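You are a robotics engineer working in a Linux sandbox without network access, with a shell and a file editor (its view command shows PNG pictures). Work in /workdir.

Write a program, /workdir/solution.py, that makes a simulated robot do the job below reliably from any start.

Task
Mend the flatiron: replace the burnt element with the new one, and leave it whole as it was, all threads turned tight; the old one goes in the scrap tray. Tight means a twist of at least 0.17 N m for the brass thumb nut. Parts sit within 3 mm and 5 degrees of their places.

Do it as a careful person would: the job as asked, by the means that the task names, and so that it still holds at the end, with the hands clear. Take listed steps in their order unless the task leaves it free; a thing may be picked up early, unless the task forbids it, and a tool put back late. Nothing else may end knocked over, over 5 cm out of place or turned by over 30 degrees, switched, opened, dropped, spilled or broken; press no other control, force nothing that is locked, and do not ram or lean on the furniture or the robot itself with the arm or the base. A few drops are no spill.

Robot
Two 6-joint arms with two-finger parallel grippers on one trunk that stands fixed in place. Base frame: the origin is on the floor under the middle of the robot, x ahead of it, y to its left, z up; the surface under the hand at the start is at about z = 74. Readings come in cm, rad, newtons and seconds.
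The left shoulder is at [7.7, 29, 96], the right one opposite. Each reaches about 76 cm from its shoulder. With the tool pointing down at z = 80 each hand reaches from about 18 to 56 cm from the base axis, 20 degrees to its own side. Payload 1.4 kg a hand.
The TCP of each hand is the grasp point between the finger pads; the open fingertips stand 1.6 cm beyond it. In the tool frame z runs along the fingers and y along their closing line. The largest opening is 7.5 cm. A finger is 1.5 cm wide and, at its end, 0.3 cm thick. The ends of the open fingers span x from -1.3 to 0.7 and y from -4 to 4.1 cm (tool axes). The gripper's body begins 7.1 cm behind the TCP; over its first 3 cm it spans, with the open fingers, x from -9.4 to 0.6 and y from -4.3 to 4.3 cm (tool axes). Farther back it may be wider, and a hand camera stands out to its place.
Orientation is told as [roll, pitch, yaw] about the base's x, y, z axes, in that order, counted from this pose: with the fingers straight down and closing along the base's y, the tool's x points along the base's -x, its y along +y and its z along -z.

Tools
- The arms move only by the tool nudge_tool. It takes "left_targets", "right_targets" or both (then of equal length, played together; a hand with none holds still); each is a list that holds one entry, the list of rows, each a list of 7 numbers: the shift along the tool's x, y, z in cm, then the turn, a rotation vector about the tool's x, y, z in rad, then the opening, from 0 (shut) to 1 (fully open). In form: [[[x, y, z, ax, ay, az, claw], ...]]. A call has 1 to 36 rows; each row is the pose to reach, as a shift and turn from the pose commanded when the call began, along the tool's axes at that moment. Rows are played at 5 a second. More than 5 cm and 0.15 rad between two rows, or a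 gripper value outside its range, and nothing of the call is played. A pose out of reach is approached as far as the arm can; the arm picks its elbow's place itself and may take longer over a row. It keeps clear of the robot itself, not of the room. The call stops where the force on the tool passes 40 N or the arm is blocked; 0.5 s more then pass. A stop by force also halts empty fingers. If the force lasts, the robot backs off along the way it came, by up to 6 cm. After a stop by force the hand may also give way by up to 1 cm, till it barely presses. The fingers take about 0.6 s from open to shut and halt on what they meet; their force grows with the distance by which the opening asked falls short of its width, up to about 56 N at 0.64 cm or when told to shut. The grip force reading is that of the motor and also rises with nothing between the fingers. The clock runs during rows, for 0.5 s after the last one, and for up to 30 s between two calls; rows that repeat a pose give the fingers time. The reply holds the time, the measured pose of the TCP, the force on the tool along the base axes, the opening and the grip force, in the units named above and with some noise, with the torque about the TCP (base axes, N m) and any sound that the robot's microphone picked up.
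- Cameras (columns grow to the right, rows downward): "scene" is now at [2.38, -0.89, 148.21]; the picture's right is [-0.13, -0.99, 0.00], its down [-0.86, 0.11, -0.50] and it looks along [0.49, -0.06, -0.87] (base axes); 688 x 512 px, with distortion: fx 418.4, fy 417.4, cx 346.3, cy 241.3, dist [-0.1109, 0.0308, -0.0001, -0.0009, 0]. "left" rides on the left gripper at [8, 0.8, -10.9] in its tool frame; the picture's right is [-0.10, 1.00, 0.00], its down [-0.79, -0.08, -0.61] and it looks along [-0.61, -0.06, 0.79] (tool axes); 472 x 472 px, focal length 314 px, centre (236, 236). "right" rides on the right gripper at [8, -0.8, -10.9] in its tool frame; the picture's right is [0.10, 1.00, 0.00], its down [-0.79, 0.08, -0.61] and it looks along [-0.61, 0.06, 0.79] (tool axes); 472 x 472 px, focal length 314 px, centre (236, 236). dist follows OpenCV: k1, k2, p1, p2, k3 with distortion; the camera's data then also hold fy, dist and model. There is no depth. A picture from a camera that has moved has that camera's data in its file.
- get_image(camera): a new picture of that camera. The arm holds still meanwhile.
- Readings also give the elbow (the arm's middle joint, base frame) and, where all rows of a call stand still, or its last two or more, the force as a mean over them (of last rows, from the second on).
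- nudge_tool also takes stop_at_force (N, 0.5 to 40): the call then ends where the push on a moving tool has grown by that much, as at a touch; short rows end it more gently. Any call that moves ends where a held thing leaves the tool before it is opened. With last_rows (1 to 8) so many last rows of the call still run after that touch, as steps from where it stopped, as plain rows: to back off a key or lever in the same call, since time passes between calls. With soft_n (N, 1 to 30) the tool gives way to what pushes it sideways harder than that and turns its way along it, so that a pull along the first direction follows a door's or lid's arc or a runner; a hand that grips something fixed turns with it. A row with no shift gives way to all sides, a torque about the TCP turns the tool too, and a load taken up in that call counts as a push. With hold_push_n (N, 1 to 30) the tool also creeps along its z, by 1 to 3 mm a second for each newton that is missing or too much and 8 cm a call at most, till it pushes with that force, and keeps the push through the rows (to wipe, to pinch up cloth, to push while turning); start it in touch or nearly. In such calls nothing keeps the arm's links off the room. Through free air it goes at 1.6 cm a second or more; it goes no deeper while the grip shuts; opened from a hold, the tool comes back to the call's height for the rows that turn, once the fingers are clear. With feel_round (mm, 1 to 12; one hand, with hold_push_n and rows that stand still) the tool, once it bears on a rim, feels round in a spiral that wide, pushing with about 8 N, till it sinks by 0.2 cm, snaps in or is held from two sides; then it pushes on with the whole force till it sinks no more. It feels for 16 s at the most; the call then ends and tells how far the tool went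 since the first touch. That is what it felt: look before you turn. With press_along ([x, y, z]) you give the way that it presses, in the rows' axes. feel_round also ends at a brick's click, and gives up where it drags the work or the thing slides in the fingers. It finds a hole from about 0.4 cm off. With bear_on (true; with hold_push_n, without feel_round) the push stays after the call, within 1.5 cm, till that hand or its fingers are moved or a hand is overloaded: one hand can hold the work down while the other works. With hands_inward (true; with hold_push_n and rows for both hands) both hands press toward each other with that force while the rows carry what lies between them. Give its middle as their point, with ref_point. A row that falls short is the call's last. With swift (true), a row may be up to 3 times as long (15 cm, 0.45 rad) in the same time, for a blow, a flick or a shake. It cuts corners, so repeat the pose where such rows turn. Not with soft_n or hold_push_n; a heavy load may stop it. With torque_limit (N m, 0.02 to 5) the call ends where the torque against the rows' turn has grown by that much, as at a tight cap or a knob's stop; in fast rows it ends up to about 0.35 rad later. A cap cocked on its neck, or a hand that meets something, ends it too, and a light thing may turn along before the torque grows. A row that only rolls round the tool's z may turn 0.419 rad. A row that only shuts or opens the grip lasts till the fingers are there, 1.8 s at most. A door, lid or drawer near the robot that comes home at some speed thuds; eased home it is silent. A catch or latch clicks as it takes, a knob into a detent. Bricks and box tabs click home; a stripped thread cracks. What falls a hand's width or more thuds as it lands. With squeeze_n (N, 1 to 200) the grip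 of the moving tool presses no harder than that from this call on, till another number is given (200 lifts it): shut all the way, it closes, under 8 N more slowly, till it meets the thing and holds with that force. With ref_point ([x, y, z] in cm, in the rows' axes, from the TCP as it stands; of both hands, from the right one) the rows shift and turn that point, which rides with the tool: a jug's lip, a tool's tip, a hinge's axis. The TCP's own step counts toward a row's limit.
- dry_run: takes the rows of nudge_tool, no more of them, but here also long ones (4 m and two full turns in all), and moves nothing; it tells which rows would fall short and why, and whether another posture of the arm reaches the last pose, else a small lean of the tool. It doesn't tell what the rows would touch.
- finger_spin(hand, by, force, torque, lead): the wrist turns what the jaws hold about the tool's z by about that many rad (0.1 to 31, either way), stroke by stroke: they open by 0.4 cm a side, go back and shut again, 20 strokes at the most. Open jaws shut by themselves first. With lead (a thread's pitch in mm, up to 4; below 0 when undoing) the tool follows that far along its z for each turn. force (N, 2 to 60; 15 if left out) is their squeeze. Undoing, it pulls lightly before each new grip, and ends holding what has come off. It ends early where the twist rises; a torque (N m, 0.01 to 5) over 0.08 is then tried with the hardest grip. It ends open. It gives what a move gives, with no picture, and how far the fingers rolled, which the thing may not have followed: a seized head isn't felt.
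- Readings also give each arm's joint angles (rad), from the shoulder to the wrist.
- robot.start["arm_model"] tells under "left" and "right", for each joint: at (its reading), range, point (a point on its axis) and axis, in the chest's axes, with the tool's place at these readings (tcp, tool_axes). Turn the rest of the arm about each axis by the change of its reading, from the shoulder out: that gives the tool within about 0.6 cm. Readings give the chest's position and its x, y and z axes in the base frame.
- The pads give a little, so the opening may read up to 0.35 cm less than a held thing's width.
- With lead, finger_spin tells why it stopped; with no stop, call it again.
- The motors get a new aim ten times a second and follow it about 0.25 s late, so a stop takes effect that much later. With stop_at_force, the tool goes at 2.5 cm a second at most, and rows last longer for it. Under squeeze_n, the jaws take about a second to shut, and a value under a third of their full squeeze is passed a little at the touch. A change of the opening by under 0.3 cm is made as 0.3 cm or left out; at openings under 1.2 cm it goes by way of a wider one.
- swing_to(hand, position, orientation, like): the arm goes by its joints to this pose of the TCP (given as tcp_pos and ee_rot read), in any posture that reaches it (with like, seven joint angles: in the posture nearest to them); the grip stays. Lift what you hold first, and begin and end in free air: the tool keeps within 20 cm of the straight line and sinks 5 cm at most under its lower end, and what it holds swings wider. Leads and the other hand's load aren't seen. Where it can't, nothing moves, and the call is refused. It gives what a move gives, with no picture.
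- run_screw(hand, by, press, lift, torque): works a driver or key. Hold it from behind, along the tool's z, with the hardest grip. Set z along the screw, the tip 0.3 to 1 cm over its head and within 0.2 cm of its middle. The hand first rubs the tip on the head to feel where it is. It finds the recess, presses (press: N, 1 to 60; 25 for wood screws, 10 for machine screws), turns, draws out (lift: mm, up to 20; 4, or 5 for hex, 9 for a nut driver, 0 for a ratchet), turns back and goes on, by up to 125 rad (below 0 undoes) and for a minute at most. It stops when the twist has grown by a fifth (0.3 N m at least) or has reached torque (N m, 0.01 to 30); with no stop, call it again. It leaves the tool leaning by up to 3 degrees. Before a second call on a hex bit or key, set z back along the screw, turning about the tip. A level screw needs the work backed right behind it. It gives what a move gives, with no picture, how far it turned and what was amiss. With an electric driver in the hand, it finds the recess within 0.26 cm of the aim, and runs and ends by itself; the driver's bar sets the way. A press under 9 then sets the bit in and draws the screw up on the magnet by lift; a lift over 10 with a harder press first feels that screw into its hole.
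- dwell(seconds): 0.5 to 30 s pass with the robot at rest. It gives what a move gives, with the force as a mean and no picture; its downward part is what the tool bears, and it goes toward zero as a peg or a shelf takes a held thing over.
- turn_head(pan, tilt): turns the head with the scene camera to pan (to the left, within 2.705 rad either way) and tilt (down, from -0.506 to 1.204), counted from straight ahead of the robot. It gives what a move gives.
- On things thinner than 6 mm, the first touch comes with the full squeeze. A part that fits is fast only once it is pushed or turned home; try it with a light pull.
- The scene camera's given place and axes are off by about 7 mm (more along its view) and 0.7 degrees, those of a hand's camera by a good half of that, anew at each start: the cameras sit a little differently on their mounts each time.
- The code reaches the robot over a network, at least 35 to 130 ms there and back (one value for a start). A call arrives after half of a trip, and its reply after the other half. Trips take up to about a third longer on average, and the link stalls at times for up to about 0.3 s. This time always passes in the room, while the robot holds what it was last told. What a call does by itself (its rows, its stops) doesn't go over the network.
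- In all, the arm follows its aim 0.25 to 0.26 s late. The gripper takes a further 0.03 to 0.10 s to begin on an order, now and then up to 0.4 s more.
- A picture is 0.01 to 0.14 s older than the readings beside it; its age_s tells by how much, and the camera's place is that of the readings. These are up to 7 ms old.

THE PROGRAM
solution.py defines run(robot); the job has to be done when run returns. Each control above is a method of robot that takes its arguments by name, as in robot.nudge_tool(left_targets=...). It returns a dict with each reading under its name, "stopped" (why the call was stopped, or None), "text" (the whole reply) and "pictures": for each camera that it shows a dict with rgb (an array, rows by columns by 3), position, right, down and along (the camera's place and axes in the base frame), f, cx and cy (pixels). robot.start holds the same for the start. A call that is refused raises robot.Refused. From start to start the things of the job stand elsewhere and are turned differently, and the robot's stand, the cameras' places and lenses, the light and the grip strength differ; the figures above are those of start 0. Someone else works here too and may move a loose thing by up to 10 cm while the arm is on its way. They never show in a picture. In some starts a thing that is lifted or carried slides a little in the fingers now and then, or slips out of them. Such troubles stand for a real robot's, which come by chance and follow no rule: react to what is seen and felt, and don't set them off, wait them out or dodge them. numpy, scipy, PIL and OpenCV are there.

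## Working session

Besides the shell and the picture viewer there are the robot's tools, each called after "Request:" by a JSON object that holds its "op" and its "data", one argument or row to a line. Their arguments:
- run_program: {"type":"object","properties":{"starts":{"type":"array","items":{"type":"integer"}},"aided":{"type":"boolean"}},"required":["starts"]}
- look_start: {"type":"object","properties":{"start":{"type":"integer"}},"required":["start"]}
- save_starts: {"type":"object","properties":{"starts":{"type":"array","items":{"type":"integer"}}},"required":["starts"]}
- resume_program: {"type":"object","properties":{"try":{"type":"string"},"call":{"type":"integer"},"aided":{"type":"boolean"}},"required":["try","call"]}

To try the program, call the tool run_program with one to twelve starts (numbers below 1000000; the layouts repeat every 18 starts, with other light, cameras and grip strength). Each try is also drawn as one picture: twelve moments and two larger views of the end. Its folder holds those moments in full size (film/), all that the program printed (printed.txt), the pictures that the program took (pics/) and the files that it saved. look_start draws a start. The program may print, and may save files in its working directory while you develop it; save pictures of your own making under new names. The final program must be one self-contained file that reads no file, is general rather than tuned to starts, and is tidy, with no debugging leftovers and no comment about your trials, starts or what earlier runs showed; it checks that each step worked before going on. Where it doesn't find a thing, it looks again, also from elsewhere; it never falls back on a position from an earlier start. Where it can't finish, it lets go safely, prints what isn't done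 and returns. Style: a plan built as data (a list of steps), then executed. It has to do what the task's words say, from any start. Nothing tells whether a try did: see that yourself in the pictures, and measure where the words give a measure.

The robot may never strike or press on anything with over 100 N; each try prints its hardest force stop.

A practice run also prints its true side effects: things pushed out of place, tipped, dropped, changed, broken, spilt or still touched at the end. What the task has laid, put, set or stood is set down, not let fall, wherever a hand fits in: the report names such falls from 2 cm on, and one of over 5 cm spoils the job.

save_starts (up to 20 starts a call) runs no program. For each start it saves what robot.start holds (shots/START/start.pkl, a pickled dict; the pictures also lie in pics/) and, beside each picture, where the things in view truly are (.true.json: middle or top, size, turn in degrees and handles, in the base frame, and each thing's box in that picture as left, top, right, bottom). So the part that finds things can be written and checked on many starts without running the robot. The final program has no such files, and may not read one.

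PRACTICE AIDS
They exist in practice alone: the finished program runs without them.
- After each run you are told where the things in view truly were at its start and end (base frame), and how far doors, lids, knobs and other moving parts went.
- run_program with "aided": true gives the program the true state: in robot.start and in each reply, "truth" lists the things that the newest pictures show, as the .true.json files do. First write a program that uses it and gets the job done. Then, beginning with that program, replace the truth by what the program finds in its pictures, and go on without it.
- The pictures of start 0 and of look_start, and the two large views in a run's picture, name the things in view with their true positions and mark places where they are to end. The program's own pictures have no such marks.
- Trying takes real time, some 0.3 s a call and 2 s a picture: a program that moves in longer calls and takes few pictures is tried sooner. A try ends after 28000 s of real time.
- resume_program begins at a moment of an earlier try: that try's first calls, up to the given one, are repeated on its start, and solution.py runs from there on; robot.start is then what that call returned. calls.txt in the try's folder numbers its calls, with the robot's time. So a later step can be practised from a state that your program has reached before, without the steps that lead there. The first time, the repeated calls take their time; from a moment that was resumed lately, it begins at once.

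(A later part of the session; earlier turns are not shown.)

```bash
cd /workdir; cat dev/src/00_head.py dev/src/25_parts.py dev/src/80_plan.py
```

```text
"""Mend the flatiron: strip it, swap the burnt element for the new one and build it up again.

Lengths are in cm, angles in rad. A pose is a 4 x 4 matrix; a step between two poses is a shift
and a rotation vector. The frame of every part of the iron has x toward the tip and its origin
in the part's underside.
"""
import collections
import functools
import itertools

import cv2
import numpy as np
from scipy.optimize import least_squares
from scipy.spatial.transform import Rotation


class Trouble(Exception):
    """A step did not work."""


# ------------------------------------------------------------------------------------- parts

FRONT_STUD, REAR_STUD, SHAFT, BLOCK = 3.7, -5.7, -1.0, -8.2
STUDS, STUD_TOP, THREAD, PITCH = (FRONT_STUD, REAR_STUD), 12.0, 0.6, 0.1


def stud_holes(z, radius=0.38):
    return [Prism(disc(x, 0, radius), z, z) for x in STUDS]


def element_shape(shade, edges="far foot"):
    sheet = boat((-9.48, -7.59, -4.48, -1.21, 2.01, 4.96, 7.42, 9.13), (4.17, 4.46, 4.56, 4.36, 3.73, 2.66, 1.29, 0.02))
    return [Prism(sheet, 0, 0.3, edges, shade), Prism(slab(BLOCK, 0, 1.67, 3.3, 0.2), 0.3, 1.75, "far near"),
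            *(Prism(disc(BLOCK, y, 0.33), 1.75, 1.95, "far near") for y in (-0.9, 0.9)), *stud_holes(0.3, 0.35)]


SOLE = boat((-10.21, -7.7, -4.39, -1.18, 2.06, 4.99, 7.75, 10.2), (4.81, 5.23, 5.32, 5.11, 4.48, 3.45, 1.95, 0.06))
PLATE = boat((-7.0, -4.48, -1.2, 1.98, 4.95, 7.45, 8.96), (4.39, 4.49, 4.28, 3.68, 2.57, 1.18, 0.02))
COVER = boat((-10.23, -9.99, -7.59, -4.45, -1.2, 2.09, 4.99, 7.76, 10.14),
             (4.6, 4.87, 5.24, 5.33, 5.13, 4.49, 3.45, 1.99, 0.15))
NUT = [Prism(disc(0, 0, 1.16), 1.45, 1.62, "far near", "brass"), Prism(disc(0, 0, 0.33), 1.62, 1.62),
       Prism(disc(0, 0, 1.2), 0.48, 1.45, "foot sides"), Prism(disc(0, 0, 0.65), 0, 0.48, "foot")]
SHAPES = {
    "board": [Prism(slab(0, 0, 82, 32), -0.9, 0, "far near", "wood")],
    "tray": [Prism(slab(0, 0, 21.5, 12.5, 0.75), 0, 2.65, "far near", "red")],
    "soleplate": [Prism(SOLE, 0, 0.8, "far near", "grey"),
                  *(Prism(disc(x, 0, 0.29), 0.8, 11.9, "sides") for x in STUDS),
                  *(Prism(disc(x, 0, 0.2), 11.9, STUD_TOP, "far near") for x in STUDS)],
    "burnt element": element_shape("dull"),
    "new element": element_shape("grey"),
    "plate": [Prism(PLATE, 0, 0.8, "far foot", "slate"), Prism(slab(SHAFT, 0, 3.55, 3.55), 0.8, 1.6, "foot"),
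              *stud_holes(0.8)],
    "thermostat": [Prism(disc(0, 0, 1.0), 1.4, 1.7, "far foot", "brass"), Prism(disc(0, 0, 0.38), 1.7, 4.3, ""),
                   Prism(slab(0, 0, 2.8, 2.8), 0, 1.4, "far near")],
    "cover": [Prism(COVER, 0, 3.41, "far near", "grey"), Prism(slab(-1.07, 0, 12.96, 4.6, 1.5), 3.41, 4.6, "far near"),
              *stud_holes(4.6), Prism(disc(SHAFT, 0, 0.55), 4.6, 4.6)],
    "knob": [Prism(disc(0, 0, 1.98), 0.07, 1.19, "far foot", "red"), Prism(disc(0, 0, 0.46), 1.19, 1.19)],
    "handle": [Prism(slab(-1.25, 0, 13.48, 2.56, 1.27), 3.38, 4.94, "far foot", "dark"),
               *(Prism(disc(x, 0, 1.13), 0, 3.38, "foot sides") for x in STUDS), *stud_holes(5.2, 0.59)],
    "front nut": NUT,
    "rear nut": NUT,
}
SEATS = {"burnt element": flat(z=0.8), "new element": flat(z=0.8), "plate": flat(z=1.1), "cover": flat(z=0.8),
         "thermostat": flat(SHAFT, z=1.9), "knob": flat(SHAFT, z=5.4), "handle": flat(z=5.4),
         "front nut": flat(FRONT_STUD, z=10.6), "rear nut": flat(REAR_STUD, z=10.6)}
UNDER_PLATE, IN_PLATE = (inverse(SEATS["plate"]) @ SEATS[name] for name in ("burnt element", "thermostat"))

# How far above its seat a part meets the studs, the shaft or the pocket, and its weight in N.
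ENTRY = {"burnt element": 11.2, "new element": 11.2, "plate": 10.9, "thermostat": 0.8, "cover": 8.0, "knob": 0.8,
         "handle": 6.6, "front nut": 1.4, "rear nut": 1.4}
WEIGHT = {"soleplate": 5., "burnt element": 0.5, "new element": 0.5, "plate": 3.7, "thermostat": 0.3, "cover": 1.8,
          "knob": 0.1, "handle": 0.7, "front nut": 0.2, "rear nut": 0.2}

# The room that a loose thing takes up; that of the board is the leaflet behind it.
ROUGH = boat((-10.2, 2, 10.2), (5.3, 5.0, 0.7))
BULK = {
    "robot": [Prism(slab(-10, 0, 50, 90), 0, 90), Prism(slab(-12.5, 0, 50, 74), 90, 200)],
    "board": [Prism(slab(0, 27 + 0.58 * low, 42, 21), 0, high)
              for low, high in itertools.pairwise((0, 3, 7, 10, 14, 18, 27))],
    "sticks": [Prism(slab(-2.3, 0, 12, 10), 0, 0.8)],
    "tray": SHAPES["tray"],
    "soleplate": [Prism(ROUGH, 0, 4.6), Prism(slab(-1.2, 0, 13.6, 4), 4.6, 12.6)],
    "burnt element": [Prism(ROUGH * 0.92, 0, 2)],
    "new element": [Prism(ROUGH * 0.92, 0, 2)],
    "plate": [Prism(ROUGH * [1.02, 0.9], -0.3, 2), Prism(slab(SHAFT, 0, 4, 4), 2, 5.1)],
    "thermostat": [Prism(slab(0, 0, 3.5, 3.5), 0, 4.3)],
    "cover": [Prism(ROUGH, 0, 4.6)],
    "knob": [Prism(slab(0, 0, 4.5, 4.5), 0, 1.3)],
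    "handle": [Prism(slab(-1.25, 0, 13.5, 4.5), 0, 5.2)],
    "front nut": [Prism(slab(0, 0, 3.5, 3.5), 0, 1.6)],
    "rear nut": [Prism(slab(0, 0, 3.5, 3.5), 0, 1.6)],
}
FLOOR, STICK_HEIGHT, TRAY_FLOOR = 74.9, 0.8, 0.35

NUTS = ("front nut", "rear nut")
ROUND = ("knob", *NUTS)
SMALL = ("thermostat", *ROUND)
NARROW = ("handle", *SMALL)

# A nut that has fallen stands upright, leans, stands on its rim or lies on its head.
NUT_LIES = np.array([pose((0, 0, height), (0, tilt, 0)) @ flat(z=-1.05)
                     for tilt, height in ((0, 1.05), (0.7, 1.2), (np.pi / 2, 1.2), (np.pi, 0.57))])


class Hold(collections.namedtuple("Hold", "spot yaw pitch width opening")):
    """A way to grip a part: where the pads touch, how the hand is turned, and the fingers' gaps."""

    @property
    def tool(self):
        return downward(*self.spot, self.yaw, self.pitch) @ pose((0, 0, -1.0))


# The first hold of a part is the one that keeps the hand clear of the studs.
ACROSS, ALONG = np.pi, np.pi / 2
ELEMENT_HOLDS = [Hold((BLOCK, 0, 1.25), ACROSS, 0.1, 3.3, 5.0), Hold((BLOCK, 0, 1.25), ALONG, 0, 1.67, 3.4)]
NUT_HOLDS = [Hold((0, 0, z), yaw, pitch, 2.4, 3.8)
             for z, yaw, pitch in ((1.15, ALONG, 0), (1.15, ACROSS, 0), (0.65, ACROSS, np.pi))]
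HOLDS = {
    "soleplate": [Hold((SHAFT, 0, 9.5), ACROSS, 0, 2.56, 4.4)],
    "burnt element": ELEMENT_HOLDS,
    "new element": ELEMENT_HOLDS,
    "plate": [Hold((SHAFT, 0.1, 1.45), ALONG, 0.2, 3.58, 5.0), Hold((SHAFT, 0, 1.45), ACROSS, 0, 3.58, 5.2)],
    "thermostat": [Hold((0, 0, 1.45), yaw, pitch, 2.8, 4.4) for yaw, pitch in ((ALONG, 0.2), (ACROSS, 0))],
    "cover": [Hold((SHAFT, 0, 4.3), ACROSS, 0, 4.5, 6.2)],
    "knob": [Hold((0, 0, 0.8), yaw, 0, 3.9, 5.6) for yaw in (ACROSS, ALONG)],
    "handle": [Hold((SHAFT, 0, 4.1), ACROSS, 0, 2.56, 4.2)],
    "front nut": NUT_HOLDS,
    "rear nut": NUT_HOLDS,
}

# The fingers are spread between the burnt element's terminals and the plate's block; that shifts both.
WEDGE = Hold((-5, 0.1, 1.7), ALONG, 0.17, 6.0, 2.6)
PRIED = {"plate": flat(1.4), "burnt element": flat(-0.8)}


# ------------------------------------------------------------------------------------- steps

def iron_off(bench, place):
    """How far the iron's heel or tip is from a place."""
    ends = flat([-8, 8])
    return apart(bench.places["soleplate"] @ ends, place @ ends).max()


def bring_iron(bench):
    if iron_off(bench, bench.spots["soleplate"]) > 1:
        carry(bench, "soleplate", bench.spots["soleplate"])
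        locate(bench, bench.right, "soleplate")


def take_off(bench, name):
    arm = bench.right
    if bench.root(name) == "plate" != name:
        return
    if not bench.on_iron(name, bench.pose_of(name)):
        return lay_aside(bench, name)
    if name in NUTS:
        unscrew(bench, name)
    else:
        picture = take(bench, arm, name, HOLDS[name][0])
        if name == "plate" and "burnt element" in bench.carrier:
            bench.attach("burnt element", "plate" if element_clings(arm, picture) else "soleplate")
    set_down(bench, arm, raised(spot_for(bench, name), 0.3 * (bench.carrier.get("burnt element") == name)))


def pry_apart(bench):
    """The burnt element may be baked onto the plate: spread the fingers between them."""
    arm = bench.right
    if bench.carrier.get("burnt element") != "plate":
        return
    if hold_ease(bench, arm, "plate", WEDGE, bench.places["plate"]) < -0.1:
        lay_aside(bench, "plate")
    reach_for(bench, arm, "plate", WEDGE)
    for gap in np.linspace(4, WEDGE.width, 5):
        arm.set_fingers(gap)
    parted = arm.gap > WEDGE.width - 0.5
    arm.set_fingers(WEDGE.width - 1)
    arm.glide(over(bench, "plate", arm.pose), 0.6)
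    if not parted:
        raise Trouble("the burnt element doesn't come off the plate")
    bench.detach("burnt element")
    for name, shift in PRIED.items():
        bench.places[name] = bench.places[name] @ shift


def put_on(bench, name):
    arm = bench.right
    if name in bench.carrier:
        return
    if bench.on_iron(name, bench.places[name]):
        take_off(bench, name)
    seat, parts = thread_on(bench, name), bench.members(name)
    lower(arm, seat, seat[:3, 2], 0.35)
    bench.attach(name)
    let_go(bench, arm)
    pictures = [arm.snapshot()]
    iron_seen = recognise(bench, "soleplate", pictures, 1.5, 0.12)
    for part in parts:
        if not (iron_seen and sits(bench, part, pictures)):
            bench.detach(part)
            bench.lost = arm, part
            raise Trouble(f"the {part} doesn't sit right")


def screw_on(bench, name):
    arm = bench.right
    if name in bench.carrier:
        reach_for(bench, arm, name, nut_hold(bench, name, SWEEP))
    else:
        thread_on(bench, name)
        bench.attach(name, height=THREAD)
        arm.held, arm.load = None, 0.
    while turns_out(bench, name) > 0.2:
        to_go = 2 * np.pi * (turns_out(bench, name) - 0.12)
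        stroke(bench, name, max(wrist_turn(bench, name) - to_go, -SWEEP), 12)
        wind_back(bench, name, SWEEP)
    for _ in range(6):
        if turn_tight(bench, name):
            arm.set_fingers(NUT_HOLDS[0].opening)
            return arm.glide(over(bench, name, arm.pose), 0.6)
        wind_back(bench, name, SWEEP)
    raise Trouble(f"the {name} doesn't get tight")


def scrap(bench):
    def beds():
        return level(bench.places["tray"], bench.places["tray"][2, 3]) @ flat(yaw=[0, np.pi]) @ flat(0.2, z=TRAY_FLOOR)

    here, *ends = grip_eases(bench, "burnt element", np.array([bench.places["burnt element"], *beds()])).T
    merit = ends + 0.5 * np.minimum(ends, here).clip(0)
    bed, best = np.unravel_index(merit.argmax(), merit.shape)
    arm = grips(bench, "burnt element")[best][0]
    locate(bench, arm, "tray")
    if apart(bench.places["burnt element"], bench.places["tray"]) > 2:
        carry(bench, "burnt element", beds()[bed])
        locate(bench, arm, "tray")
    if apart(bench.places["burnt element"], bench.places["tray"]) > 2:
        raise Trouble("the burnt element isn't in the tray")


def return_iron(bench):
    if iron_off(bench, bench.home) > 2.5:
        carry(bench, "soleplate", bench.home)


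def inspect(bench):
    pictures = views(bench, bench.right, "soleplate", 2, 1.5)
    if not recognise(bench, "soleplate", pictures, 4, 0.2, UNSURE):
        bench.lost = bench.right, "soleplate"
        raise Trouble("the iron isn't where it was")
    for name in ("cover", "knob", "handle", "front nut", "rear nut"):
        if not sits(bench, name, pictures):
            raise Trouble(f"the {name} doesn't sit right")


# -------------------------------------------------------------------------------------- plan

PLAN = [
    ("clear the head's view", clear_view),
    ("find the things", find_things),
    ("calibrate the arms", calibrate_arms),
    ("measure the things", measure_things),
    ("share out the board", arrange),
    ("bring the iron within reach", bring_iron),
    ("undo the front nut", take_off, "front nut"),
    ("undo the rear nut", take_off, "rear nut"),
    ("take off the handle", take_off, "handle"),
    ("take off the knob", take_off, "knob"),
    ("take off the cover", take_off, "cover"),
    ("take off the plate", take_off, "plate"),
    ("take off the burnt element", take_off, "burnt element"),
    ("put on the new element", put_on, "new element"),
    ("free the plate", pry_apart),
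    ("put on the plate", put_on, "plate"),
    ("put on the thermostat", put_on, "thermostat"),
    ("put on the cover", put_on, "cover"),
    ("put on the knob", put_on, "knob"),
    ("put on the handle", put_on, "handle"),
    ("tighten the front nut", screw_on, "front nut"),
    ("tighten the rear nut", screw_on, "rear nut"),
    ("scrap the burnt element", scrap),
    ("put the iron back", return_iron),
    ("inspect the iron", inspect),
    ("draw the hands back", withdraw),
]
ATTEMPTS = 8


def note_slip(bench, arm):
    """The held thing has slipped out. If it is the plate, the thermostat may have stayed in the fingers."""
    name, hold = arm.held, HOLDS["thermostat"][0]
    bench.places[name], bench.lost = level(arm.pose @ arm.grasp, FLOOR), (arm, name)
    arm.held, arm.load = None, 0.
    if bench.carrier.get("thermostat") == name == "plate" and abs(arm.gap - hold.width) < 0.5:
        bench.detach("thermostat")
        arm.held, arm.hold, arm.grasp, arm.origin = "thermostat", hold, arm.grasp @ raised(IN_PLATE, -0.7), None
        find_lost(bench, arm, name)
        bench.lost = None


def free_hand(bench, arm):
    """Put back whatever a hand still holds."""
    if arm.held:
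        arm.follow([arm.aim] * 2)
        if abs(arm.gap - arm.hold.width) > 0.5:
            note_slip(bench, arm)
    if arm.held:
        if bench.on_iron(arm.held, arm.pose @ arm.grasp):
            arm.glide(raised(arm.pose, max(depth_on_studs(bench, arm) + 2.2, 0)), 0.6)
        place, arm.origin = arm.origin, None
        set_down(bench, arm, spot_for(bench, arm.held) if place is None else place)
    if arm.opening == 0:
        arm.set_fingers(arm.gap + 1.3)


def recover(bench):
    """After a mishap, free the hands, draw them back and find what is lost."""
    for arm in bench.arms:
        free_hand(bench, arm)
    withdraw(bench)
    for arm in bench.arms:
        arm.reset_aim()
    if bench.lost:
        find_lost(bench, *bench.lost)
        bench.lost = None


def give_up(bench):
    for arm in bench.arms:
        free_hand(bench, arm)
    withdraw(bench)


def carry_out(bench, title, action, *arguments):
    for attempt in range(ATTEMPTS):
        try:
            if attempt and action is not give_up:
                recover(bench)
            action(bench, *arguments)
            return True
        except (Trouble, bench.robot.Refused) as trouble:
            print(f"Couldn't {title}: {trouble}.")
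    return False


def run(robot):
    bench = Bench(robot)
    for number, step in enumerate(PLAN):
        if not carry_out(bench, *step):
            carry_out(bench, "let go safely", give_up)
            print("Not done: " + "; ".join(title for title, *_ in PLAN[number:]) + ".")
            return
    print("The iron is mended.")
```

```bash
cd /workdir; cat dev/src/70_handling.py
```

```text
# ---------------------------------------------------------------------------------- handling

def over(bench, name, tool):
    """A tool pose raised till the fingers are clear of the thing that a part belongs to."""
    root = bench.root(name)
    top = bench.places[root][2, 3] + BULK[root][-1].top
    return raised(tool, max(top + 3.6 - tool[2, 3], 4.5))


def look_down_on(bench, arm, name, tool):
    """See where a loose thing is from just above a tool pose, which is given in the thing's frame."""
    expected = bench.places[name]
    travel(bench, arm, over(bench, name, expected @ tool))
    if not glance(bench, arm, name):
        locate(bench, arm, name)
        if apart(bench.places[name], expected) > 2:
            raise Trouble(f"the {name} has been moved")
        travel(bench, arm, over(bench, name, bench.places[name] @ tool))


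def reach_for(bench, arm, name, hold):
    """Set the open fingers round a part, after a last look."""
    root, arm.opening = bench.root(name), hold.opening
    look_down_on(bench, arm, root, inverse(bench.places[root]) @ bench.pose_of(name) @ hold.tool)
    tool = bench.pose_of(name) @ hold.tool
    arm.glide(over(bench, name, tool), 0.35)
    arm.glide(tool)


def grip(bench, arm, name, hold, squeeze):
    arm.set_fingers(0, squeeze)
    if abs(arm.gap - hold.width) > 0.4:
        arm.set_fingers(hold.opening)
        bench.lost = arm, name
        raise Trouble(f"the fingers missed the {name}")


def lift(bench, arm, name, hold):
    """Raise a gripped part off the board or off the studs."""
    bench.detach(name)
    on_iron = bench.on_iron(name, bench.places[name])
    rise, arm.origin = (ENTRY[name] + 2.2, None) if on_iron else (3., bench.places[name])
    arm.held, arm.hold, arm.grasp = name, hold, inverse(arm.pose) @ bench.places[name]
    arm.grasp = flat(y=-point(arm.grasp, *hold.spot)[1]) @ arm.grasp
    goal, weight = raised(arm.pose, rise), sum(WEIGHT[member] for member in bench.members(name))
    arm.follow([raised(arm.pose, 0.3)] * int(1 + weight / 2), load=weight)
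    arm.glide(goal, 0.6)


def take(bench, arm, name, hold):
    reach_for(bench, arm, name, hold)
    grip(bench, arm, name, hold, 200 if name == "soleplate" else 45)
    lift(bench, arm, name, hold)
    return check_grasp(bench, arm)


def lower(arm, place, axis, slack):
    """Bring the held thing down along an axis till it stands, within `slack` of the height of a place."""
    def height():
        return axis @ point(arm.pose @ arm.grasp - place, *arm.hold.spot)

    stalls = 0
    while height() > -slack - 0.5 and stalls < 8:
        before = height()
        drop = 0.7 if stalls else np.clip(before - 0.2, 0.7, 1.6)
        arm.steer(pose((before - drop) * axis) @ place @ inverse(arm.grasp), pace=0.6)
        if before - height() > 0.3 * drop and arm.pressure < 0.95:
            stalls = 0
        elif height() < slack:
            return
        else:
            stalls += 1
            arm.jiggle(0.3 + 0.06 * stalls, stalls)
    raise Trouble(f"the {arm.held} doesn't come to rest in its place")


def let_go(bench, arm):
    """Open the fingers without dragging the thing, and rise clear of it."""
    name = arm.held
    arm.follow([arm.pose] * int(1 + arm.load / 2), load=0.)
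    if name not in bench.carrier:
        bench.places[name] = arm.pose @ arm.grasp
    arm.held = None
    arm.set_fingers(arm.hold.opening)
    arm.glide(over(bench, name, arm.pose), 0.6)


def set_down(bench, arm, place):
    travel(bench, arm, raised(place @ inverse(arm.grasp), 3.))
    check_grasp(bench, arm)
    lower(arm, place, vec(0, 0, 1), 1.2)
    let_go(bench, arm)


def move(bench, name, place):
    """Bring a loose thing to a place with one grip, and see that it is there."""
    ends = np.array([bench.places[name], place])
    ease = grip_eases(bench, name, ends).min(1)
    arm, hold = grips(bench, name)[np.argmax(ease + bench.random.normal(0, 0.05, len(ease)))]
    if hold_ease(bench, arm, name, hold, ends).min() < -1.5:
        raise Trouble(f"no hand can move the {name}")
    take(bench, arm, name, hold)
    set_down(bench, arm, place)
    if name in NUTS or not glance(bench, arm, name):
        locate(bench, arm, name)
    if apart(bench.places[name], place) > 1.5 or not upright(inverse(place) @ bench.places[name]):
        raise Trouble(f"the {name} isn't as it was put")


def carry(bench, name, goal, lie=np.eye(4)):
    """Bring a loose thing to a goal; if no grip serves both ends, it stops at a free spot in this `lie`."""
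    if name in ROUND and upright(bench.places[name]):
        alike = bench.places[name] @ flat(yaw=np.arange(24) * np.pi / 12)
        bench.places[name] = alike[move_eases(bench, name, [goal], alike).argmax()]
    direct = move_eases(bench, name, [bench.places[name]], goal[None]).max()
    if direct < 0.3:
        stops = free_spots(bench, name) @ lie
        ease = move_eases(bench, name, [bench.places[name], goal], stops)
        if ease.min(0).max() > direct + 0.1:
            move(bench, name, stops[np.argmax(ease.min(0) + 0.05 * ease.max(0) - 0.005 * apart(stops, goal))])
    move(bench, name, goal)


def lay_aside(bench, name):
    """Bring a loose part to its spot. A nut that has tumbled is first turned upright, from one lie to the next."""
    while name in NUTS and not upright(bench.places[name]):
        now = np.abs(tilt_of(NUT_LIES) - tilt_of(bench.places[name])).argmin()
        spots = free_spots(bench, name)
        ease = np.min([grip_eases(bench, name, spots @ lie) for lie in NUT_LIES[[now, now - 1]]], axis=0).max(0)
        spot = spots[np.argmax(ease - 0.02 * apart(spots, bench.spots[name]))]
        carry(bench, name, spot @ NUT_LIES[now - 1], NUT_LIES[now])
    carry(bench, name, spot_for(bench, name))


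def depth_on_studs(bench, arm):
    """How far the held part has gone down past the tips of the studs, the shaft's tip or the pocket's rim."""
    part = inverse(bench.places["soleplate"] @ SEATS[arm.held]) @ arm.pose @ arm.grasp
    return ENTRY[arm.held] - max(point(part, x)[2] for x in ([0] if arm.held in SMALL else STUDS))


def sight_shaft(seat, picture):
    """The knob's seat as the tip of the shaft shows it, for the thermostat has play."""
    tip = [Prism(disc(0, 0, 0.3), ENTRY["knob"], ENTRY["knob"])]
    trials = [fit(tip, seat, [picture], [0.3, 0.3, 1e-3, 1e-4, 1e-4, 1e-4], (2, 2, 1.5, 1.5), seat @ flat(x, y))
              for x, y in itertools.product((0, -0.12, 0.12), repeat=2)]
    shifts = [point(inverse(seat) @ T) for T, share, in_view in trials if share * in_view > 0.7]
    return seat @ pose(np.median(shifts, axis=0)) if shifts else seat


def hover_over_seat(bench, arm):
    """Bring the held part over its seat, and give that. A narrow part leaves the camera a view of the iron."""
    name = arm.held
    height = ENTRY[name] + 1.5 * arm.hold.width if name in SMALL else STUD_TOP + 2.5 - SEATS[name][2, 3]
    travel(bench, arm, bench.places["soleplate"] @ raised(SEATS[name], height) @ inverse(arm.grasp))
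    picture = check_grasp(bench, arm)
    for prism in SHAPES[name]:
        picture.blank(apply(picture.tool @ arm.grasp, prism.corners()))
    if name in NARROW and not recognise(bench, "soleplate", [picture], 1.5, 0.12):
        bench.lost = arm, "soleplate"
        raise Trouble("the iron isn't where it was")
    seat = bench.places["soleplate"] @ SEATS[name]
    return sight_shaft(seat, picture) if name == "knob" else seat


def touch_tips(arm, seat, height):
    """Bring the held part down on the tips from a height above them; gives the aim for the way back."""
    target = seat @ flat(z=ENTRY[arm.held]) @ inverse(arm.grasp)
    arm.glide(raised(target, height), 0.09)
    hover = raised(arm.aim, 0.4)
    arm.steer(raised(target, -0.9), pace=0.35)
    return hover


def feel_tip(bench, arm, seat):
    """Rest a held nut on the stud beside its bore. That tells how deep the nut lies in the fingers."""
    hover = touch_tips(arm, pose(0.48 * arm.pose[:3, 1]) @ seat, 0.7)
    arm.grasp = flat(z=-depth_on_studs(bench, arm)) @ arm.grasp
    arm.follow(line(arm.aim, hover, 1.))
    check_grasp(bench, arm)


def dab(bench, arm, seat):
    """Try to start the held part over a seat; tells where it came down and whether it went on."""
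    hover = touch_tips(arm, seat, 0.4)
    check_grasp(bench, arm)
    landing = arm.pose @ arm.grasp
    if depth_on_studs(bench, arm) < 0.45:
        arm.jiggle(0.3, bench.random.uniform(0, np.pi), 2)
        check_grasp(bench, arm)
    if depth_on_studs(bench, arm) > 0.45:
        return arm.pose @ arm.grasp, True
    arm.follow(line(arm.aim, hover, 1.))
    check_grasp(bench, arm)
    return landing, False


def catch_chance(misses):
    return 0.85 * np.exp(-(np.linalg.norm(misses, axis=-1) / 0.15) ** 4)


def thread_on(bench, name):
    """Fetch a part and dab it on the tips, each time where it is likeliest to go on; gives its seat as felt."""
    arm, hold, place = bench.right, HOLDS[name][0], bench.places[name]
    if not upright(place) or hold_ease(bench, arm, name, hold, place) < -0.1:
        lay_aside(bench, name)
    if name not in NARROW:
        look_down_on(bench, arm, "soleplate", SEATS[name] @ hold.tool)
    take(bench, arm, name, hold)
    offsets = np.array(list(itertools.product(np.linspace(-0.4, 0.4, 21), repeat=2)))
    odds, drift = np.exp(-(offsets ** 2).sum(1) / 0.02), np.zeros(2)
    for _ in range(4 if name in NARROW else 2):
        seat, odds = hover_over_seat(bench, arm), np.sqrt(odds)
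        if name in NUTS:
            feel_tip(bench, arm, seat)
        for _ in range(5):
            best = offsets[np.argmax(catch_chance(offsets[:, None] - offsets) @ odds)]
            landing, went_on = dab(bench, arm, seat @ flat(*best - drift))
            landed = point(inverse(seat) @ landing)[:2]
            if went_on:
                return seat @ flat(*landed)
            odds *= 1 - catch_chance(offsets - landed)
            drift += 0.5 * (landed - best)
    raise Trouble(f"the {name} doesn't go on")


# -------------------------------------------------------------------------------------- nuts

SWEEP, TIGHT, WRIST_SPRING = 1.7, 0.33, 7.2


def nut_hold(bench, name, turn):
    """The hold on a nut with the wrist turned so far from its middle."""
    nut = bench.pose_of(name)
    heading = np.arctan2(*(nut[:3, 3] - bench.right.base[:3, 3])[1::-1])
    return NUT_HOLDS[0]._replace(yaw=heading + turn - yaw_of(nut))


def wrist_turn(bench, name):
    return wrap(yaw_of(bench.right.aim) - yaw_of(bench.pose_of(name) @ nut_hold(bench, name, 0).tool))


def turn_wrist(bench, name, end):
    start = wrist_turn(bench, name)
    first, *aims = (bench.pose_of(name) @ nut_hold(bench, name, turn).tool
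                    for turn in np.linspace(start, end, int(abs(end - start) / 0.35) + 2))
    bench.right.follow(line(bench.right.aim, first, 2.)[:-1] + aims, swift=True)


def turns_out(bench, name):
    return (bench.seats[name] - SEATS[name])[2, 3] / PITCH


def stroke(bench, name, end, squeeze):
    """Grip a nut and turn it as far as the wrist goes."""
    grip(bench, bench.right, name, NUT_HOLDS[0], squeeze)
    turns = turns_out(bench, name) + 0.99 * (end - wrist_turn(bench, name)) / (2 * np.pi)
    bench.seats[name] = raised(SEATS[name], np.clip(PITCH * turns, 0, THREAD))
    turn_wrist(bench, name, end)


def wind_back(bench, name, end):
    """Let a nut go, turn the wrist back, and see whether the iron has shifted."""
    arm = bench.right
    arm.set_fingers(NUT_HOLDS[0].opening)
    turn_wrist(bench, name, end)
    place, share, _ = fit(bench.shape("soleplate"), bench.places["soleplate"], [arm.photograph()],
                          [0.1, 0.1, 1e-3, 1e-4, 1e-4, 0.02], (12, 8, 6, 4, 3, 2))
    if share > 0.5:
        bench.places["soleplate"] = place


def comes_away(arm):
    """Try a gripped nut with a light pull."""
    start = arm.pose
    for _ in range(2):
        arm.follow(line(arm.aim, raised(arm.aim, 0.7), 0.4))
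        if arm.pressure < -0.9:
            break
    return arm.pose[2, 3] - start[2, 3] > 0.7


def unscrew(bench, name):
    arm = bench.right
    reach_for(bench, arm, name, nut_hold(bench, name, -SWEEP))
    for _ in range(20):
        stroke(bench, name, SWEEP, 25)
        if turns_out(bench, name) > THREAD / PITCH - 0.01 and comes_away(arm):
            bench.seats[name] = inverse(bench.places["soleplate"]) @ arm.pose @ inverse(NUT_HOLDS[0].tool)
            return lift(bench, arm, name, NUT_HOLDS[0])
        wind_back(bench, name, -SWEEP)
    raise Trouble(f"the {name} doesn't come off")


def turn_tight(bench, name):
    """Bear on a nut, so that the iron stays, and turn it in small steps; tells whether it got tight."""
    arm = bench.right
    grip(bench, arm, name, NUT_HOLDS[0], 200)
    arm.follow(line(arm.aim, raised(arm.pose, -1.3), 0.7))
    twists = [0., 0.]
    while np.mean(twists[-2:]) < TIGHT and wrist_turn(bench, name) > -SWEEP:
        step = np.clip(0.5 * (TIGHT + 0.03 - max(twists[-2:])), 0.03, 0.13)
        arm.follow([stepped(arm.aim, vec(0, 0, 0, 0, 0, -step))])
        twists.append((arm.twist + WRIST_SPRING * step_between(arm.aim, arm.pose)[5]) / 2)
    arm.follow(line(arm.aim, arm.pose, 0.7))
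    return np.mean(twists[-2:]) >= TIGHT
```

```bash
cd /workdir; cat dev/src/50_bench.py
```

```text
# --------------------------------------------------------------------------------- the bench

@functools.cache
def footprint(name):
    """Points spread over the underside of the room that a thing takes up."""
    prism = BULK[name][0]
    spots = np.vstack([prism.outline, prism.rim[4::9], 0.35 * prism.rim[::16] + 0.65 * prism.rim.mean(0)])
    return np.c_[spots, np.full(len(spots), prism.bottom)]


def clearance(points, prisms):
    """The least distance of each set of points from the prisms."""
    return np.min([np.maximum(prism.outside(points), points[..., 2] - prism.top).min(-1) for prism in prisms], axis=0)


class Bench:
    """The robot and what it knows: the `places` of the loose things, the `seats` of the parts
    that ride on a `carrier`, and the `spots` that are kept free to lay things on."""

    def __init__(self, robot):
        self.robot = robot
        self.arms = self.right, self.left = Arm(robot, "right"), Arm(robot, "left")
        self.scene_error, self.levelling = np.eye(4), np.eye(4)
        self.places, self.spots, self.home, self.lost = {"robot": np.eye(4)}, {}, None, None
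        self.carrier = {name: "soleplate" for name in SEATS if name != "new element"}
        self.seats = dict(SEATS)
        self.attach("thermostat", "plate")
        self.random = np.random.default_rng(0)

    def root(self, name):
        return self.root(self.carrier[name]) if name in self.carrier else name

    def members(self, name):
        """A loose thing and the parts that ride on it."""
        return [name] + [rider for rider in self.carrier if self.root(rider) == name]

    def on_root(self, name):
        return self.on_root(self.carrier[name]) @ self.seats[name] if name in self.carrier else np.eye(4)

    def pose_of(self, name):
        return self.places[self.root(name)] @ self.on_root(name)

    def on_iron(self, name, place, within=1.5):
        """Whether a part at this place is in or above its seat."""
        return name in SEATS and apart(place, self.places["soleplate"] @ SEATS[name]) < within

    def shape(self, name, only=None):
        """A loose thing with its riders. The thermostat, which has play, or all but `only` just hide the rest."""
        shown = {only} if only else {name} | SEATS.keys() - {"thermostat"}
        return [prism.moved(self.on_root(member), member in shown)
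                for member in self.members(name) for prism in SHAPES[member]]

    def attach(self, name, carrier="soleplate", height=0.):
        self.places.pop(name, None)
        self.carrier[name] = carrier
        self.seats[name] = inverse(SEATS.get(carrier, np.eye(4))) @ raised(SEATS[name], height)

    def detach(self, name):
        self.places[name] = self.pose_of(name)
        self.carrier.pop(name, None)

    def obstacles(self, *ignored, spots=()):
        ignored = {*ignored, *(arm.held for arm in self.arms)}
        return [prism.moved(T) for name, T in [*self.places.items(), *spots] if name not in ignored
                for prism in BULK[name]]

    def random_spots(self, count):
        return self.places["board"] @ flat(*self.random.uniform([-39, -14, 0, -2], [39, 14, 0, 2], (count, 4)).T)

    def support(self, name, spots):
        """How far the bearing part of a thing lies inside the board's edge."""
        core = footprint(name) * [0.75, 0.6, 1] - [1.5, 0, 0]
        return -SHAPES["board"][0].outside(apply(inverse(self.places["board"]) @ spots, core)).max(-1)


# ---------------------------------------------------------------------------------- planning

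AMPLE = 2.5
BENEATH = {"new element": "sticks", "plate": "burnt element", "burnt element": "tray"}


def reach_ease(bench, arm, tools, lift=5.):
    wrist_room = clearance(apply(inverse(bench.places["board"]), arm.wrist(tools)), BULK["board"])
    return np.min([arm.leeway(tools), arm.leeway(raised(tools, lift)), wrist_room], axis=0)


def hold_ease(bench, arm, name, hold, places):
    """The margin, of reach and of room, with which a hand can take a thing at these places."""
    tools = places @ hold.tool
    hull = hand_hull(hold.opening)
    rooms = [clearance(apply(tools, hull), bench.obstacles(name, BENEATH.get(name))),
             apply(tools, hull[hull[:, 2] < -4.5])[..., 2].min(-1) - FLOOR]
    return np.minimum(np.min([reach_ease(bench, arm, tools), *rooms], axis=0), AMPLE)


def grips(bench, name):
    return [(arm, hold._replace(yaw=hold.yaw - flip, pitch=hold.pitch + lean)) for arm in bench.arms
            for hold in HOLDS[name] for flip in (0, np.pi) for lean in 0.12 * np.arange(-8, 8)]


def grip_eases(bench, name, places):
    """How well each grip suits each place; the fingers should point down and have to close level."""
    return np.array([hold_ease(bench, arm, name, hold, places) - (np.pi - tilt_of(places @ hold.tool))
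                     - 10 * (places @ hold.tool)[:, 2, 1] ** 2 for arm, hold in grips(bench, name)])


def move_eases(bench, name, ends, places):
    """For each of the ends, how well the best grip serves for a move between it and each place."""
    between = grip_eases(bench, name, places)
    return np.array([np.minimum(between, end[:, None]).max(0) for end in grip_eases(bench, name, np.array(ends)).T])


def free_spots(bench, name):
    spots = bench.random_spots(6000)
    room = np.minimum(bench.support(name, spots), clearance(apply(spots, footprint(name)), bench.obstacles(name)))
    if room.max() < 0.7:
        raise Trouble(f"there is no room for the {name}")
    return spots[room >= np.clip(room.max() - 0.7, 0.7, 2)][:300]


def work_at(name):
    """The tool poses, each with its gap and lift, that the right hand takes up at a thing's spot."""
    if name == "soleplate":
        return [(SEATS[part] @ HOLDS[part][0].tool, HOLDS[part][0].opening, STUD_TOP + 3.5 - SEATS[part][2, 3])
                for part in SEATS]
    hold = HOLDS[name][0]
    prying = [(WEDGE.tool, WEDGE.width, 5.), (PRIED["plate"] @ hold.tool, hold.opening, 5.)]
    return [(hold.tool, hold.opening, 5.)] + prying * (name == "plate")


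@functools.cache
def claim(name):
    """Points on a thing at its spot and on the hand that works there."""
    points = [apply(tool, hand_hull(gap)) for tool, gap, _ in work_at(name)]
    if name == "soleplate":
        points.append(np.c_[disc(SHAFT, 0, 11.5) * [1.4, 1], np.full(20, 19.5)])
    return np.unique(np.vstack([footprint(name), *points]), axis=0)


def work_ease(bench, name, spots, obstacles):
    """The margin, of reach and of room, with which the right hand can work on a thing at these spots."""
    reaches = [reach_ease(bench, bench.right, spots @ tool, lift) for tool, _, lift in work_at(name)]
    rooms = [bench.support(name, spots), clearance(apply(spots, claim(name)), obstacles)]
    return np.minimum(np.min(reaches + rooms, axis=0), AMPLE)


def work_spots(bench, name, obstacles):
    spots = bench.random_spots(12000)
    spots = spots[np.minimum(bench.right.leeway(spots @ work_at(name)[0][0]), bench.support(name, spots)) > 0][:1500]
    ease = work_ease(bench, name, spots, obstacles)
    if not np.any(ease > 0):
        raise Trouble(f"there is no room for the {name}")
    return spots[ease > min(ease.max() - 0.8, 0)]


def best_spot(bench, name, options, spots, ignored):
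    """The option that leaves the most margin beside the spots of the other things, and that margin."""
    others = [(other, spot) for other, spot in spots.items() if other != name]
    ease = work_ease(bench, name, options, bench.obstacles(ignored, spots=others))
    for other, spot in others:
        ease = np.minimum(ease, clearance(apply(inverse(options) @ spot, claim(other)), BULK[name]))
    return options[ease.argmax()], ease.max()


def spot_for(bench, name):
    """The spot kept for a thing, or a new one if something lies there now."""
    obstacles = bench.obstacles(name)
    if name not in bench.spots or work_ease(bench, name, bench.spots[name], obstacles) < 0:
        bench.spots[name] = best_spot(bench, name, work_spots(bench, name, obstacles), bench.spots, name)[0]
    return bench.spots[name]


def lay_out(bench, choices, fixed):
    """Give each thing a spot, then let them shuffle apart; gives the least margin and the spots."""
    spots, margins = dict(fixed), {}
    for shuffle in np.geomspace(2.5, 0.4, 9):
        for name in (name for name in choices if name not in fixed):
            tried = bench.random.choice(choices[name], 50)
            if name in spots:
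                shifts = bench.random.normal(0, shuffle, (50, 4)) * [1, 1, 0, 0.1]
                tried = np.vstack([[spots[name]], spots[name] @ flat(*shifts.T), tried])
            spots[name], margins[name] = best_spot(bench, name, tried, spots, "soleplate")
        if min(margins.values()) >= AMPLE:
            break
    return min(margins.values()), spots


def arrange(bench):
    """Choose where the iron is worked on, at best where it stands, and where its parts wait."""
    obstacles, iron, element = bench.obstacles("soleplate"), bench.places["soleplate"], bench.places["new element"]
    choices = {name: work_spots(bench, name, obstacles)
               for name in ("soleplate", "plate", "cover", "new element", "handle", "knob", "front nut", "rear nut")}
    for name in ("soleplate", "new element"):
        direct, = move_eases(bench, name, [bench.places[name]], choices[name][:300])
        choices[name] = choices[name][:300][direct > direct.max() - 0.6]
    at_hand = hold_ease(bench, bench.right, "new element", ELEMENT_HOLDS[0], element) > 0.5
    may_stay, best = work_ease(bench, "soleplate", iron, obstacles) > 1, 0.
    for attempt in range(16):
        stays = may_stay and attempt < 2
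        margin, spots = lay_out(bench, choices, dict([("new element", element)] * int(at_hand)
                                                     + [("soleplate", iron)] * int(stays)))
        if margin + stays / 2 > best:
            best, bench.spots = margin + stays / 2, spots
        if best > 2:
            break
    if not bench.spots:
        raise Trouble("there is no room to work on the board")


def needed_lift(bench, points):
    """How far each set of points has to rise to pass over the board and everything on it."""
    tops = [np.where(prism.outside(points) < (1.8 if prism.top < FLOOR + 15 else 0), prism.top, FLOOR)
            for prism in bench.obstacles()]
    return np.maximum(np.max(tops - points[..., 2], axis=(0, -1)) + 1.8, 0)


def direct_ways(arm, goal):
    """Poses on the straight line to a goal, and on the curve along which the joints turn evenly."""
    curve = arm.forward(np.linspace(arm.joints(arm.aim), arm.joints(goal), 41))
    headings = np.unwrap(yaw_of(curve))
    turn = headings[-1] - headings[0]
    lean = step_between(arm.aim, flat(yaw=-turn) @ goal)[3:]
    straight = flat(yaw=np.linspace(0, turn, 41)) @ pose(turn=np.linspace(0, lean, 41)) @ arm.aim
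    straight[:, :3, 3] = np.linspace(point(arm.aim), point(goal), 41)
    return straight, curve


def route(bench, arm, goal):
    """A low and short way from straight over the tool to straight over a goal. Loads stay over the board."""
    ways, early = [], np.interp(np.arange(41), [0, 8, 32], [0, 1, 0])[:, None]
    for size, direct in itertools.product(np.linspace(0, 9, 25), direct_ways(arm, goal)):
        first, last = detours = bench.random.normal(0, size, (2, 3)) * [1, 1, 0] * bench.random.integers(0, 2, (2, 1))
        way = pose(early * first + early[::-1] * last) @ direct
        lift = np.pad(needed_lift(bench, arm.hull(way)), 1)
        lift = np.max([lift[:-2], lift[1:-1], lift[2:]], axis=0)
        way = raised(way, np.minimum(np.maximum.accumulate(lift), np.maximum.accumulate(lift[::-1])[::-1]))
        strain = max(0.2 - arm.leeway(way).min(), 0)
        overhang = max(1 - bench.support(arm.held, way @ arm.grasp).min(), 0) if arm.held else 0
        ways.append((way[:, 2, 3].mean() + 0.3 * np.linalg.norm(detours, axis=1).sum() + 10 * strain + overhang, way))
        if strain + overhang == 0 and lift.max() < max(lift[0], lift[-1], 4) + 1:
            break
    way = min(ways, key=lambda entry: entry[0])[1]
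    if arm.leeway(way).min() < -2 or arm.leeway(goal) < -0.5:
        raise Trouble(f"the {arm.name} hand has no free way")
    return way


def travel(bench, arm, goal):
    """Move a hand through free air; the other one first gets out of the way."""
    if goal is not arm.rest:
        withdraw(bench, *(other for other in bench.arms if other is not arm))
    way, pace = route(bench, arm, goal), 2.5 if arm.held else 4.
    if way[0][2, 3] > arm.aim[2, 3] + 1:
        arm.follow(line(arm.aim, way[0], 2.))
    arm.swing(way, pace)
    if way[-1][2, 3] > goal[2, 3] + 0.2:
        arm.follow(line(arm.aim, goal, 2.))


def withdraw(bench, *arms):
    for arm in arms or bench.arms:
        if arm.miss(arm.rest) > 3:
            travel(bench, arm, arm.rest)
```

```bash
cd /workdir; cat dev/src/60_looking.py; cat dev/x_thermo.py
```

```text
# ----------------------------------------------------------------------------------- looking

LYING, STANDING, UNSURE = ([1, 1, z, tilt, tilt, 0.1] for z, tilt in ((0.02, 0.001), (0.05, 0.002), (0.7, 0.02)))


def sightings(bench, arm, target, margin=2.5):
    """Random tool poses in free air from which a hand's camera sees a point."""
    count, draw = 4000, bench.random.uniform
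    heading = np.arctan2(*(target - arm.base[:3, 3])[1::-1])
    tools = (flat(yaw=heading + draw(-1.7, 1.7, count))
             @ pose(turn=draw([-0.5, -0.7, 0], [0.5, 0.2, 0], (count, 3))) @ downward(0, 0, 0))
    sights = apply(arm.mount, draw([-0.3, -0.6, 1], [0.3, -0.1, 1], (count, 3)) * draw(17, 48, (count, 1)))
    tools[:, :3, 3] = target - np.einsum("nab,nb->na", tools[:, :3, :3], sights)
    tools = tools[(arm.leeway(tools) > 1) & (tools[:, 2, 3] < 108)]
    hull = arm.hull(tools)
    tools = tools[np.minimum(clearance(hull, bench.obstacles()), hull[..., 2].min(-1) - FLOOR) > margin]
    if not len(tools):
        raise Trouble(f"the {arm.name} camera has no view")
    return tools


def landmarks(shape):
    edges = contour(shape, vec(0, 0, 40))[0]
    return edges[::1 + len(edges) // 60]


def views(bench, arm, name, count, radius):
    """Pictures from different sides that show the most of a thing and of a rim round it."""
    edges = apply(bench.places[name], landmarks(bench.shape(name)))
    middle = edges.mean(0)
    points = edges + radius * unit((edges - middle) * [1, 1, 0])
    tools = sightings(bench, arm, middle)
    eyes = point(tools @ arm.mount)
    frame = arm.develop(bench.robot.start["pictures"][arm.name])
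    merit = (frame.shows(apply(frame.tool @ inverse(tools), points)).mean(1)
             - 0.5 * hidden(bench.obstacles(name), eyes, middle)
             - 0.012 * np.linalg.norm(eyes - middle, axis=1) + 0.5 * unit(eyes - middle)[:, 2])
    pictures = []
    for _ in range(count):
        best = np.argmax(merit - 0.08 * np.abs(arm.joints(tools) - arm.joints(arm.aim)).max(1))
        merit += 0.025 * np.minimum(np.linalg.norm((eyes - eyes[best])[:, :2], axis=1), 12)
        travel(bench, arm, tools[best])
        pictures.append(arm.snapshot())
    return pictures


def overview(bench):
    withdraw(bench)
    picture = Picture(bench.robot.get_image(camera="scene")["pictures"]["scene"])
    picture.eye = bench.levelling @ picture.given @ bench.scene_error
    return picture


def look_alike(bench, name, place):
    """Whether what is seen at a place is another part, or a drawing in the leaflet."""
    others = [bench.places[other] for other in (*SEATS, "soleplate") if other in bench.places and other != name]
    drawn = name in SEATS and point(inverse(bench.places["board"]) @ place)[1] > 17
    return drawn or any(apart(place, other) < 2 for other in others)


def recognise(bench, name, pictures, radius, turn, spread=STANDING, guess=None):
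    """Seek a loose thing round its last place, and note where it is; tells whether it was found."""
    shape, guess = bench.shape(name), bench.places[name] if guess is None else guess
    if name in ROUND:
        turn, spread = 0, [*LYING[:5], 1e-4]
    lean, trials = inverse(level(guess, guess[2, 3])) @ guess, []
    clearest = max(pictures, key=lambda picture: picture.shows(apply(guess, landmarks(shape))).mean())
    for score, T in [*search(shape, guess, clearest, radius, turn), (0.15, guess @ inverse(lean))]:
        T, share, in_view = fit(shape, T @ lean, [clearest], spread)
        merit = (score / max(in_view, 0.4) + share * min(in_view / 0.25, 1)) / 2
        trials.append((0 if radius > 5 and look_alike(bench, name, T) else merit, T))
    merit, T = max(trials, key=lambda trial: trial[0])
    T, share, _ = fit(shape, T, pictures, spread)
    found = min(merit, share) > (0.35 if name == "board" else 0.5)
    if found:
        bench.places[name] = T
    return found


def brass_middle(picture, guess):
    """Where a nut is on the board: the middle of the patch whose colour is more vivid than that round it."""
    spot = point(search(NUT, guess, picture, 4, 0)[0][1])
    rgb, _, free = plan_view(picture, spot + [0, 0, 1.1], 30, 0.1)
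    vivid = np.ptp(rgb, axis=-1) / (rgb.max(-1) + 8)
    rows, columns = np.nonzero(free * vivid > np.median(vivid) + 0.17)
    if len(rows) < 100:
        return spot
    return spot + 0.1 * vec(*np.percentile([columns, rows], [2, 98], axis=1).mean(0) - 30, 0)


def recognise_nut(bench, name, pictures):
    """Seek a loose nut however it lies: each picture votes for a lie, and together they tell the place."""
    guess = level(bench.places[name] @ flat(z=1.05), FLOOR)
    spots, trials = [brass_middle(picture, guess) for picture in pictures], []
    for lie, count in zip(NUT_LIES, (1, 24, 24, 1)):
        for yaw in yaw_of(guess) + np.arange(count) * 2 * np.pi / count:
            fits = [fit(NUT, flat(*spot, yaw) @ lie, [picture], np.repeat([0.3, 0.01], 3), (16, 12, 8, 6, 4, 3, 2))
                    for spot, picture in zip(spots, pictures)]
            trials.append((np.mean([share for _, share, _ in fits]), np.array([T for T, *_ in fits]), lie, yaw))
    share, poses, lie, yaw = max(trials, key=lambda trial: trial[0])
    spot = flat(*np.median(point(poses @ inverse(lie)), axis=0), yaw)
    found = share > 0.65 and apart(spot @ lie, poses).max() < 1
    if found:
        bench.places[name] = fit(NUT, spot @ lie, pictures, np.repeat([0.3, 1e-4], 3), (8, 6, 4))[0]
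    return found


def glance(bench, arm, name):
    """Look for an upright, loose thing from where the hand is."""
    return upright(bench.places[name]) and recognise(bench, name, [arm.snapshot()], 1.5, 0.12)


def locate(bench, arm, name):
    """Find a loose thing from close by; if it is gone, seek it with the head's camera and from afar."""
    def from_near():
        if name in NUTS:
            return recognise_nut(bench, name, views(bench, arm, name, 3, 2.5))
        return recognise(bench, name, views(bench, arm, name, 2, 1.5), 4, 0.2, UNSURE)

    def from_head():
        return recognise(bench, name, [overview(bench)], 42, np.pi, LYING, lying @ flat(*point(inverse(lying) @ board)))

    def from_afar():
        bench.places[name] = lying
        return any(recognise(bench, name, [picture], 14, np.pi) for picture in views(bench, arm, name, 3, 12))

    board, last, lying = bench.places["board"], bench.places[name], level(bench.places[name], FLOOR)
    if not (from_near() or from_head() and from_near() or from_afar() and from_near()):
        bench.places[name] = last
        raise Trouble(f"the {name} is not to be seen")


def check_grasp(bench, arm):
    """See how the held thing lies in the fingers."""
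    if abs(arm.gap - arm.hold.width) > 0.5:
        raise Trouble(f"the {arm.held} has slipped")
    shape, picture = bench.shape(arm.held), arm.photograph()
    spread = [0.3, 0.3, 0.03, 0.01, 0.01, 1e-4] if arm.held in ROUND else [0.3, 0.3, 0.1, 0.03, 0.03, 0.03]
    trials = []
    for x, z, turn in itertools.product((0, -0.5, 0.5), (0, 0.4), (0, -0.1, 0.1)):
        guess = arm.pose @ pose((x, 0, z + 1), (0, turn, 0)) @ pose((0, 0, -1)) @ arm.grasp
        T, share, _ = fit(shape, guess, [picture], spread, (12, 8, 6, 4, 3, 2, 2))
        edge_on = arm.held not in ROUND and point(inverse(T) @ picture.eye)[2] < 1.5
        trials.append((0 if edge_on else share - 0.12 * bool(trials), T))
        if trials[-1][0] > 0.72:
            break
    share, T = max(trials, key=lambda trial: trial[0])
    if share > 0.4:
        arm.grasp = inverse(arm.pose) @ T
    return picture


def sits(bench, name, pictures):
    """Whether pictures show a part in its seat."""
    place, seat = bench.places["soleplate"], bench.on_root(name)
    spread = [0.3, 0.3, 0.3] + [1e-4 if name in SMALL else 0.02] * 3
    T, share, _ = fit(bench.shape("soleplate", name), place, pictures, spread)
    off = step_between(place @ seat, T @ seat)
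    return share > 0.45 and np.linalg.norm(off[:3]) < 0.4 and np.linalg.norm(off[3:]) < 0.08


def element_clings(arm, picture):
    """Whether the terminal block of the burnt element shows at the heel of the held plate."""
    block = [prism.moved(UNDER_PLATE) for prism in SHAPES["burnt element"][1:4]]
    return fit(block, picture.tool @ arm.grasp, [picture], [0.2, 0.2, 0.1, 0.01, 0.01, 0.02])[1] > 0.5


def shade_share(name, place, pictures):
    """How much of a part's top at this place has the part's shade in the pictures."""
    top = SHAPES[name][0]
    return np.mean([shade_map(picture.sample(picture.project(apply(place, top.face()))), top.shade,
                              picture.brightness()) for picture in pictures])


def find_lost(bench, arm, name):
    """A part that is lost over the studs may be in or on its seat; else it lies on the board."""
    lying = bench.pose_of(name)
    if bench.on_iron(name, lying, 3):
        pictures = views(bench, arm, "soleplate", 2, 1.5)
        bench.attach(name, height=np.clip((bench.seats[name] - SEATS[name])[2, 3], 0, THREAD))
        if (recognise(bench, "soleplate", pictures, 4, 0.2) and sits(bench, name, pictures)
                and shade_share(name, bench.pose_of(name), pictures) > 0.4):
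            return
        bench.detach(name)
        if name == "knob" and shade_share(name, raised(bench.pose_of(name), 0.4), pictures) > 0.6:
            return
        bench.places[name] = lying
    locate(bench, arm, name)


# ------------------------------------------------------------------------------------ survey

def find_things(bench):
    """Find the board and what lies on it with the head's camera."""
    picture, guess = overview(bench), flat(42, -10, FLOOR, -np.pi / 2)
    for name, height, radius, turn in [("board", 0, 30, np.pi / 2), ("soleplate", 0, 42, np.pi),
                                       ("tray", 0, 45, np.pi / 2), ("new element", STICK_HEIGHT, 45, np.pi)]:
        ranges = [(bench.places[name], 4, 0.1)] if name in bench.places else []
        if not any(recognise(bench, name, [picture], *extent, LYING, level(middle, FLOOR + height))
                   for middle, *extent in [*ranges, (guess, radius, turn)]):
            pan, tilt = bench.robot.start["head pan, tilt"] + bench.random.uniform(-0.15, 0.15, 2)
            bench.robot.turn_head(pan=float(pan), tilt=float(tilt))
            raise Trouble(f"the {name} is not to be seen")
        guess = bench.places["board"] = level(bench.places["board"], FLOOR)
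    bench.places["sticks"] = level(bench.places["new element"], FLOOR)


def clear_view(bench):
    for arm in bench.arms:
        arm.reset_aim()
        arm.swing([arm.rest])


def tour(bench, arm, count=12):
    """Pictures of the leaflet and the iron from postures that differ as much as they can."""
    tools = sightings(bench, arm, point(bench.places["board"], 0, 12, 2), 7)
    tools = tools[arm.hull(tools)[..., 2].min(1) > FLOOR + STUD_TOP + 4.5]
    joints, chosen, pictures, slips = arm.joints(tools), [0], [], []
    while len(chosen) < count:
        chosen.append(np.linalg.norm((joints[:, None] - joints[chosen]) / joints.std(0), axis=2).min(1).argmax())
    while chosen:
        chosen.sort(key=lambda k: -np.abs(joints[k] - arm.joints(arm.aim)).max())
        arm.swing([tools[chosen.pop()]])
        pictures.append(arm.snapshot())
        slips.append(step_between(np.eye(4), inverse(arm.reading) @ pictures[-1].given @ inverse(arm.given_mount)))
    arm.swing([arm.rest])
    usual = pose(*np.median(slips, axis=0).reshape(2, 3))
    arm.given_mount = usual @ arm.given_mount
    for picture in pictures:
        picture.tool = picture.tool @ inverse(usual)
    return pictures


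def calibrate_arms(bench):
    scene, pictures = overview(bench), {arm: tour(bench, arm) for arm in bench.arms}
    for arm in bench.arms:
        arm.mount = mount_from_fingers(arm, pictures[arm])
    bench.scene_error = calibrate(scene, pictures)


def measure_things(bench):
    """The iron stands level on the board, so it tells how the calibrated frame has to be set straight."""
    locate(bench, bench.right, "soleplate")
    bench.home = level(bench.places["soleplate"], FLOOR)
    shift = bench.home @ inverse(bench.places["soleplate"])
    bench.levelling = shift @ bench.levelling
    for arm in bench.arms:
        arm.shift(shift)
    find_things(bench)
    bench.places["soleplate"] = bench.home
    locate(bench, bench.right, "new element")

PLAN[16:16]=[("take out the thermostat",take_off,"thermostat")]
TITLES=[s[0] for s in PLAN]+["let go safely"]
```

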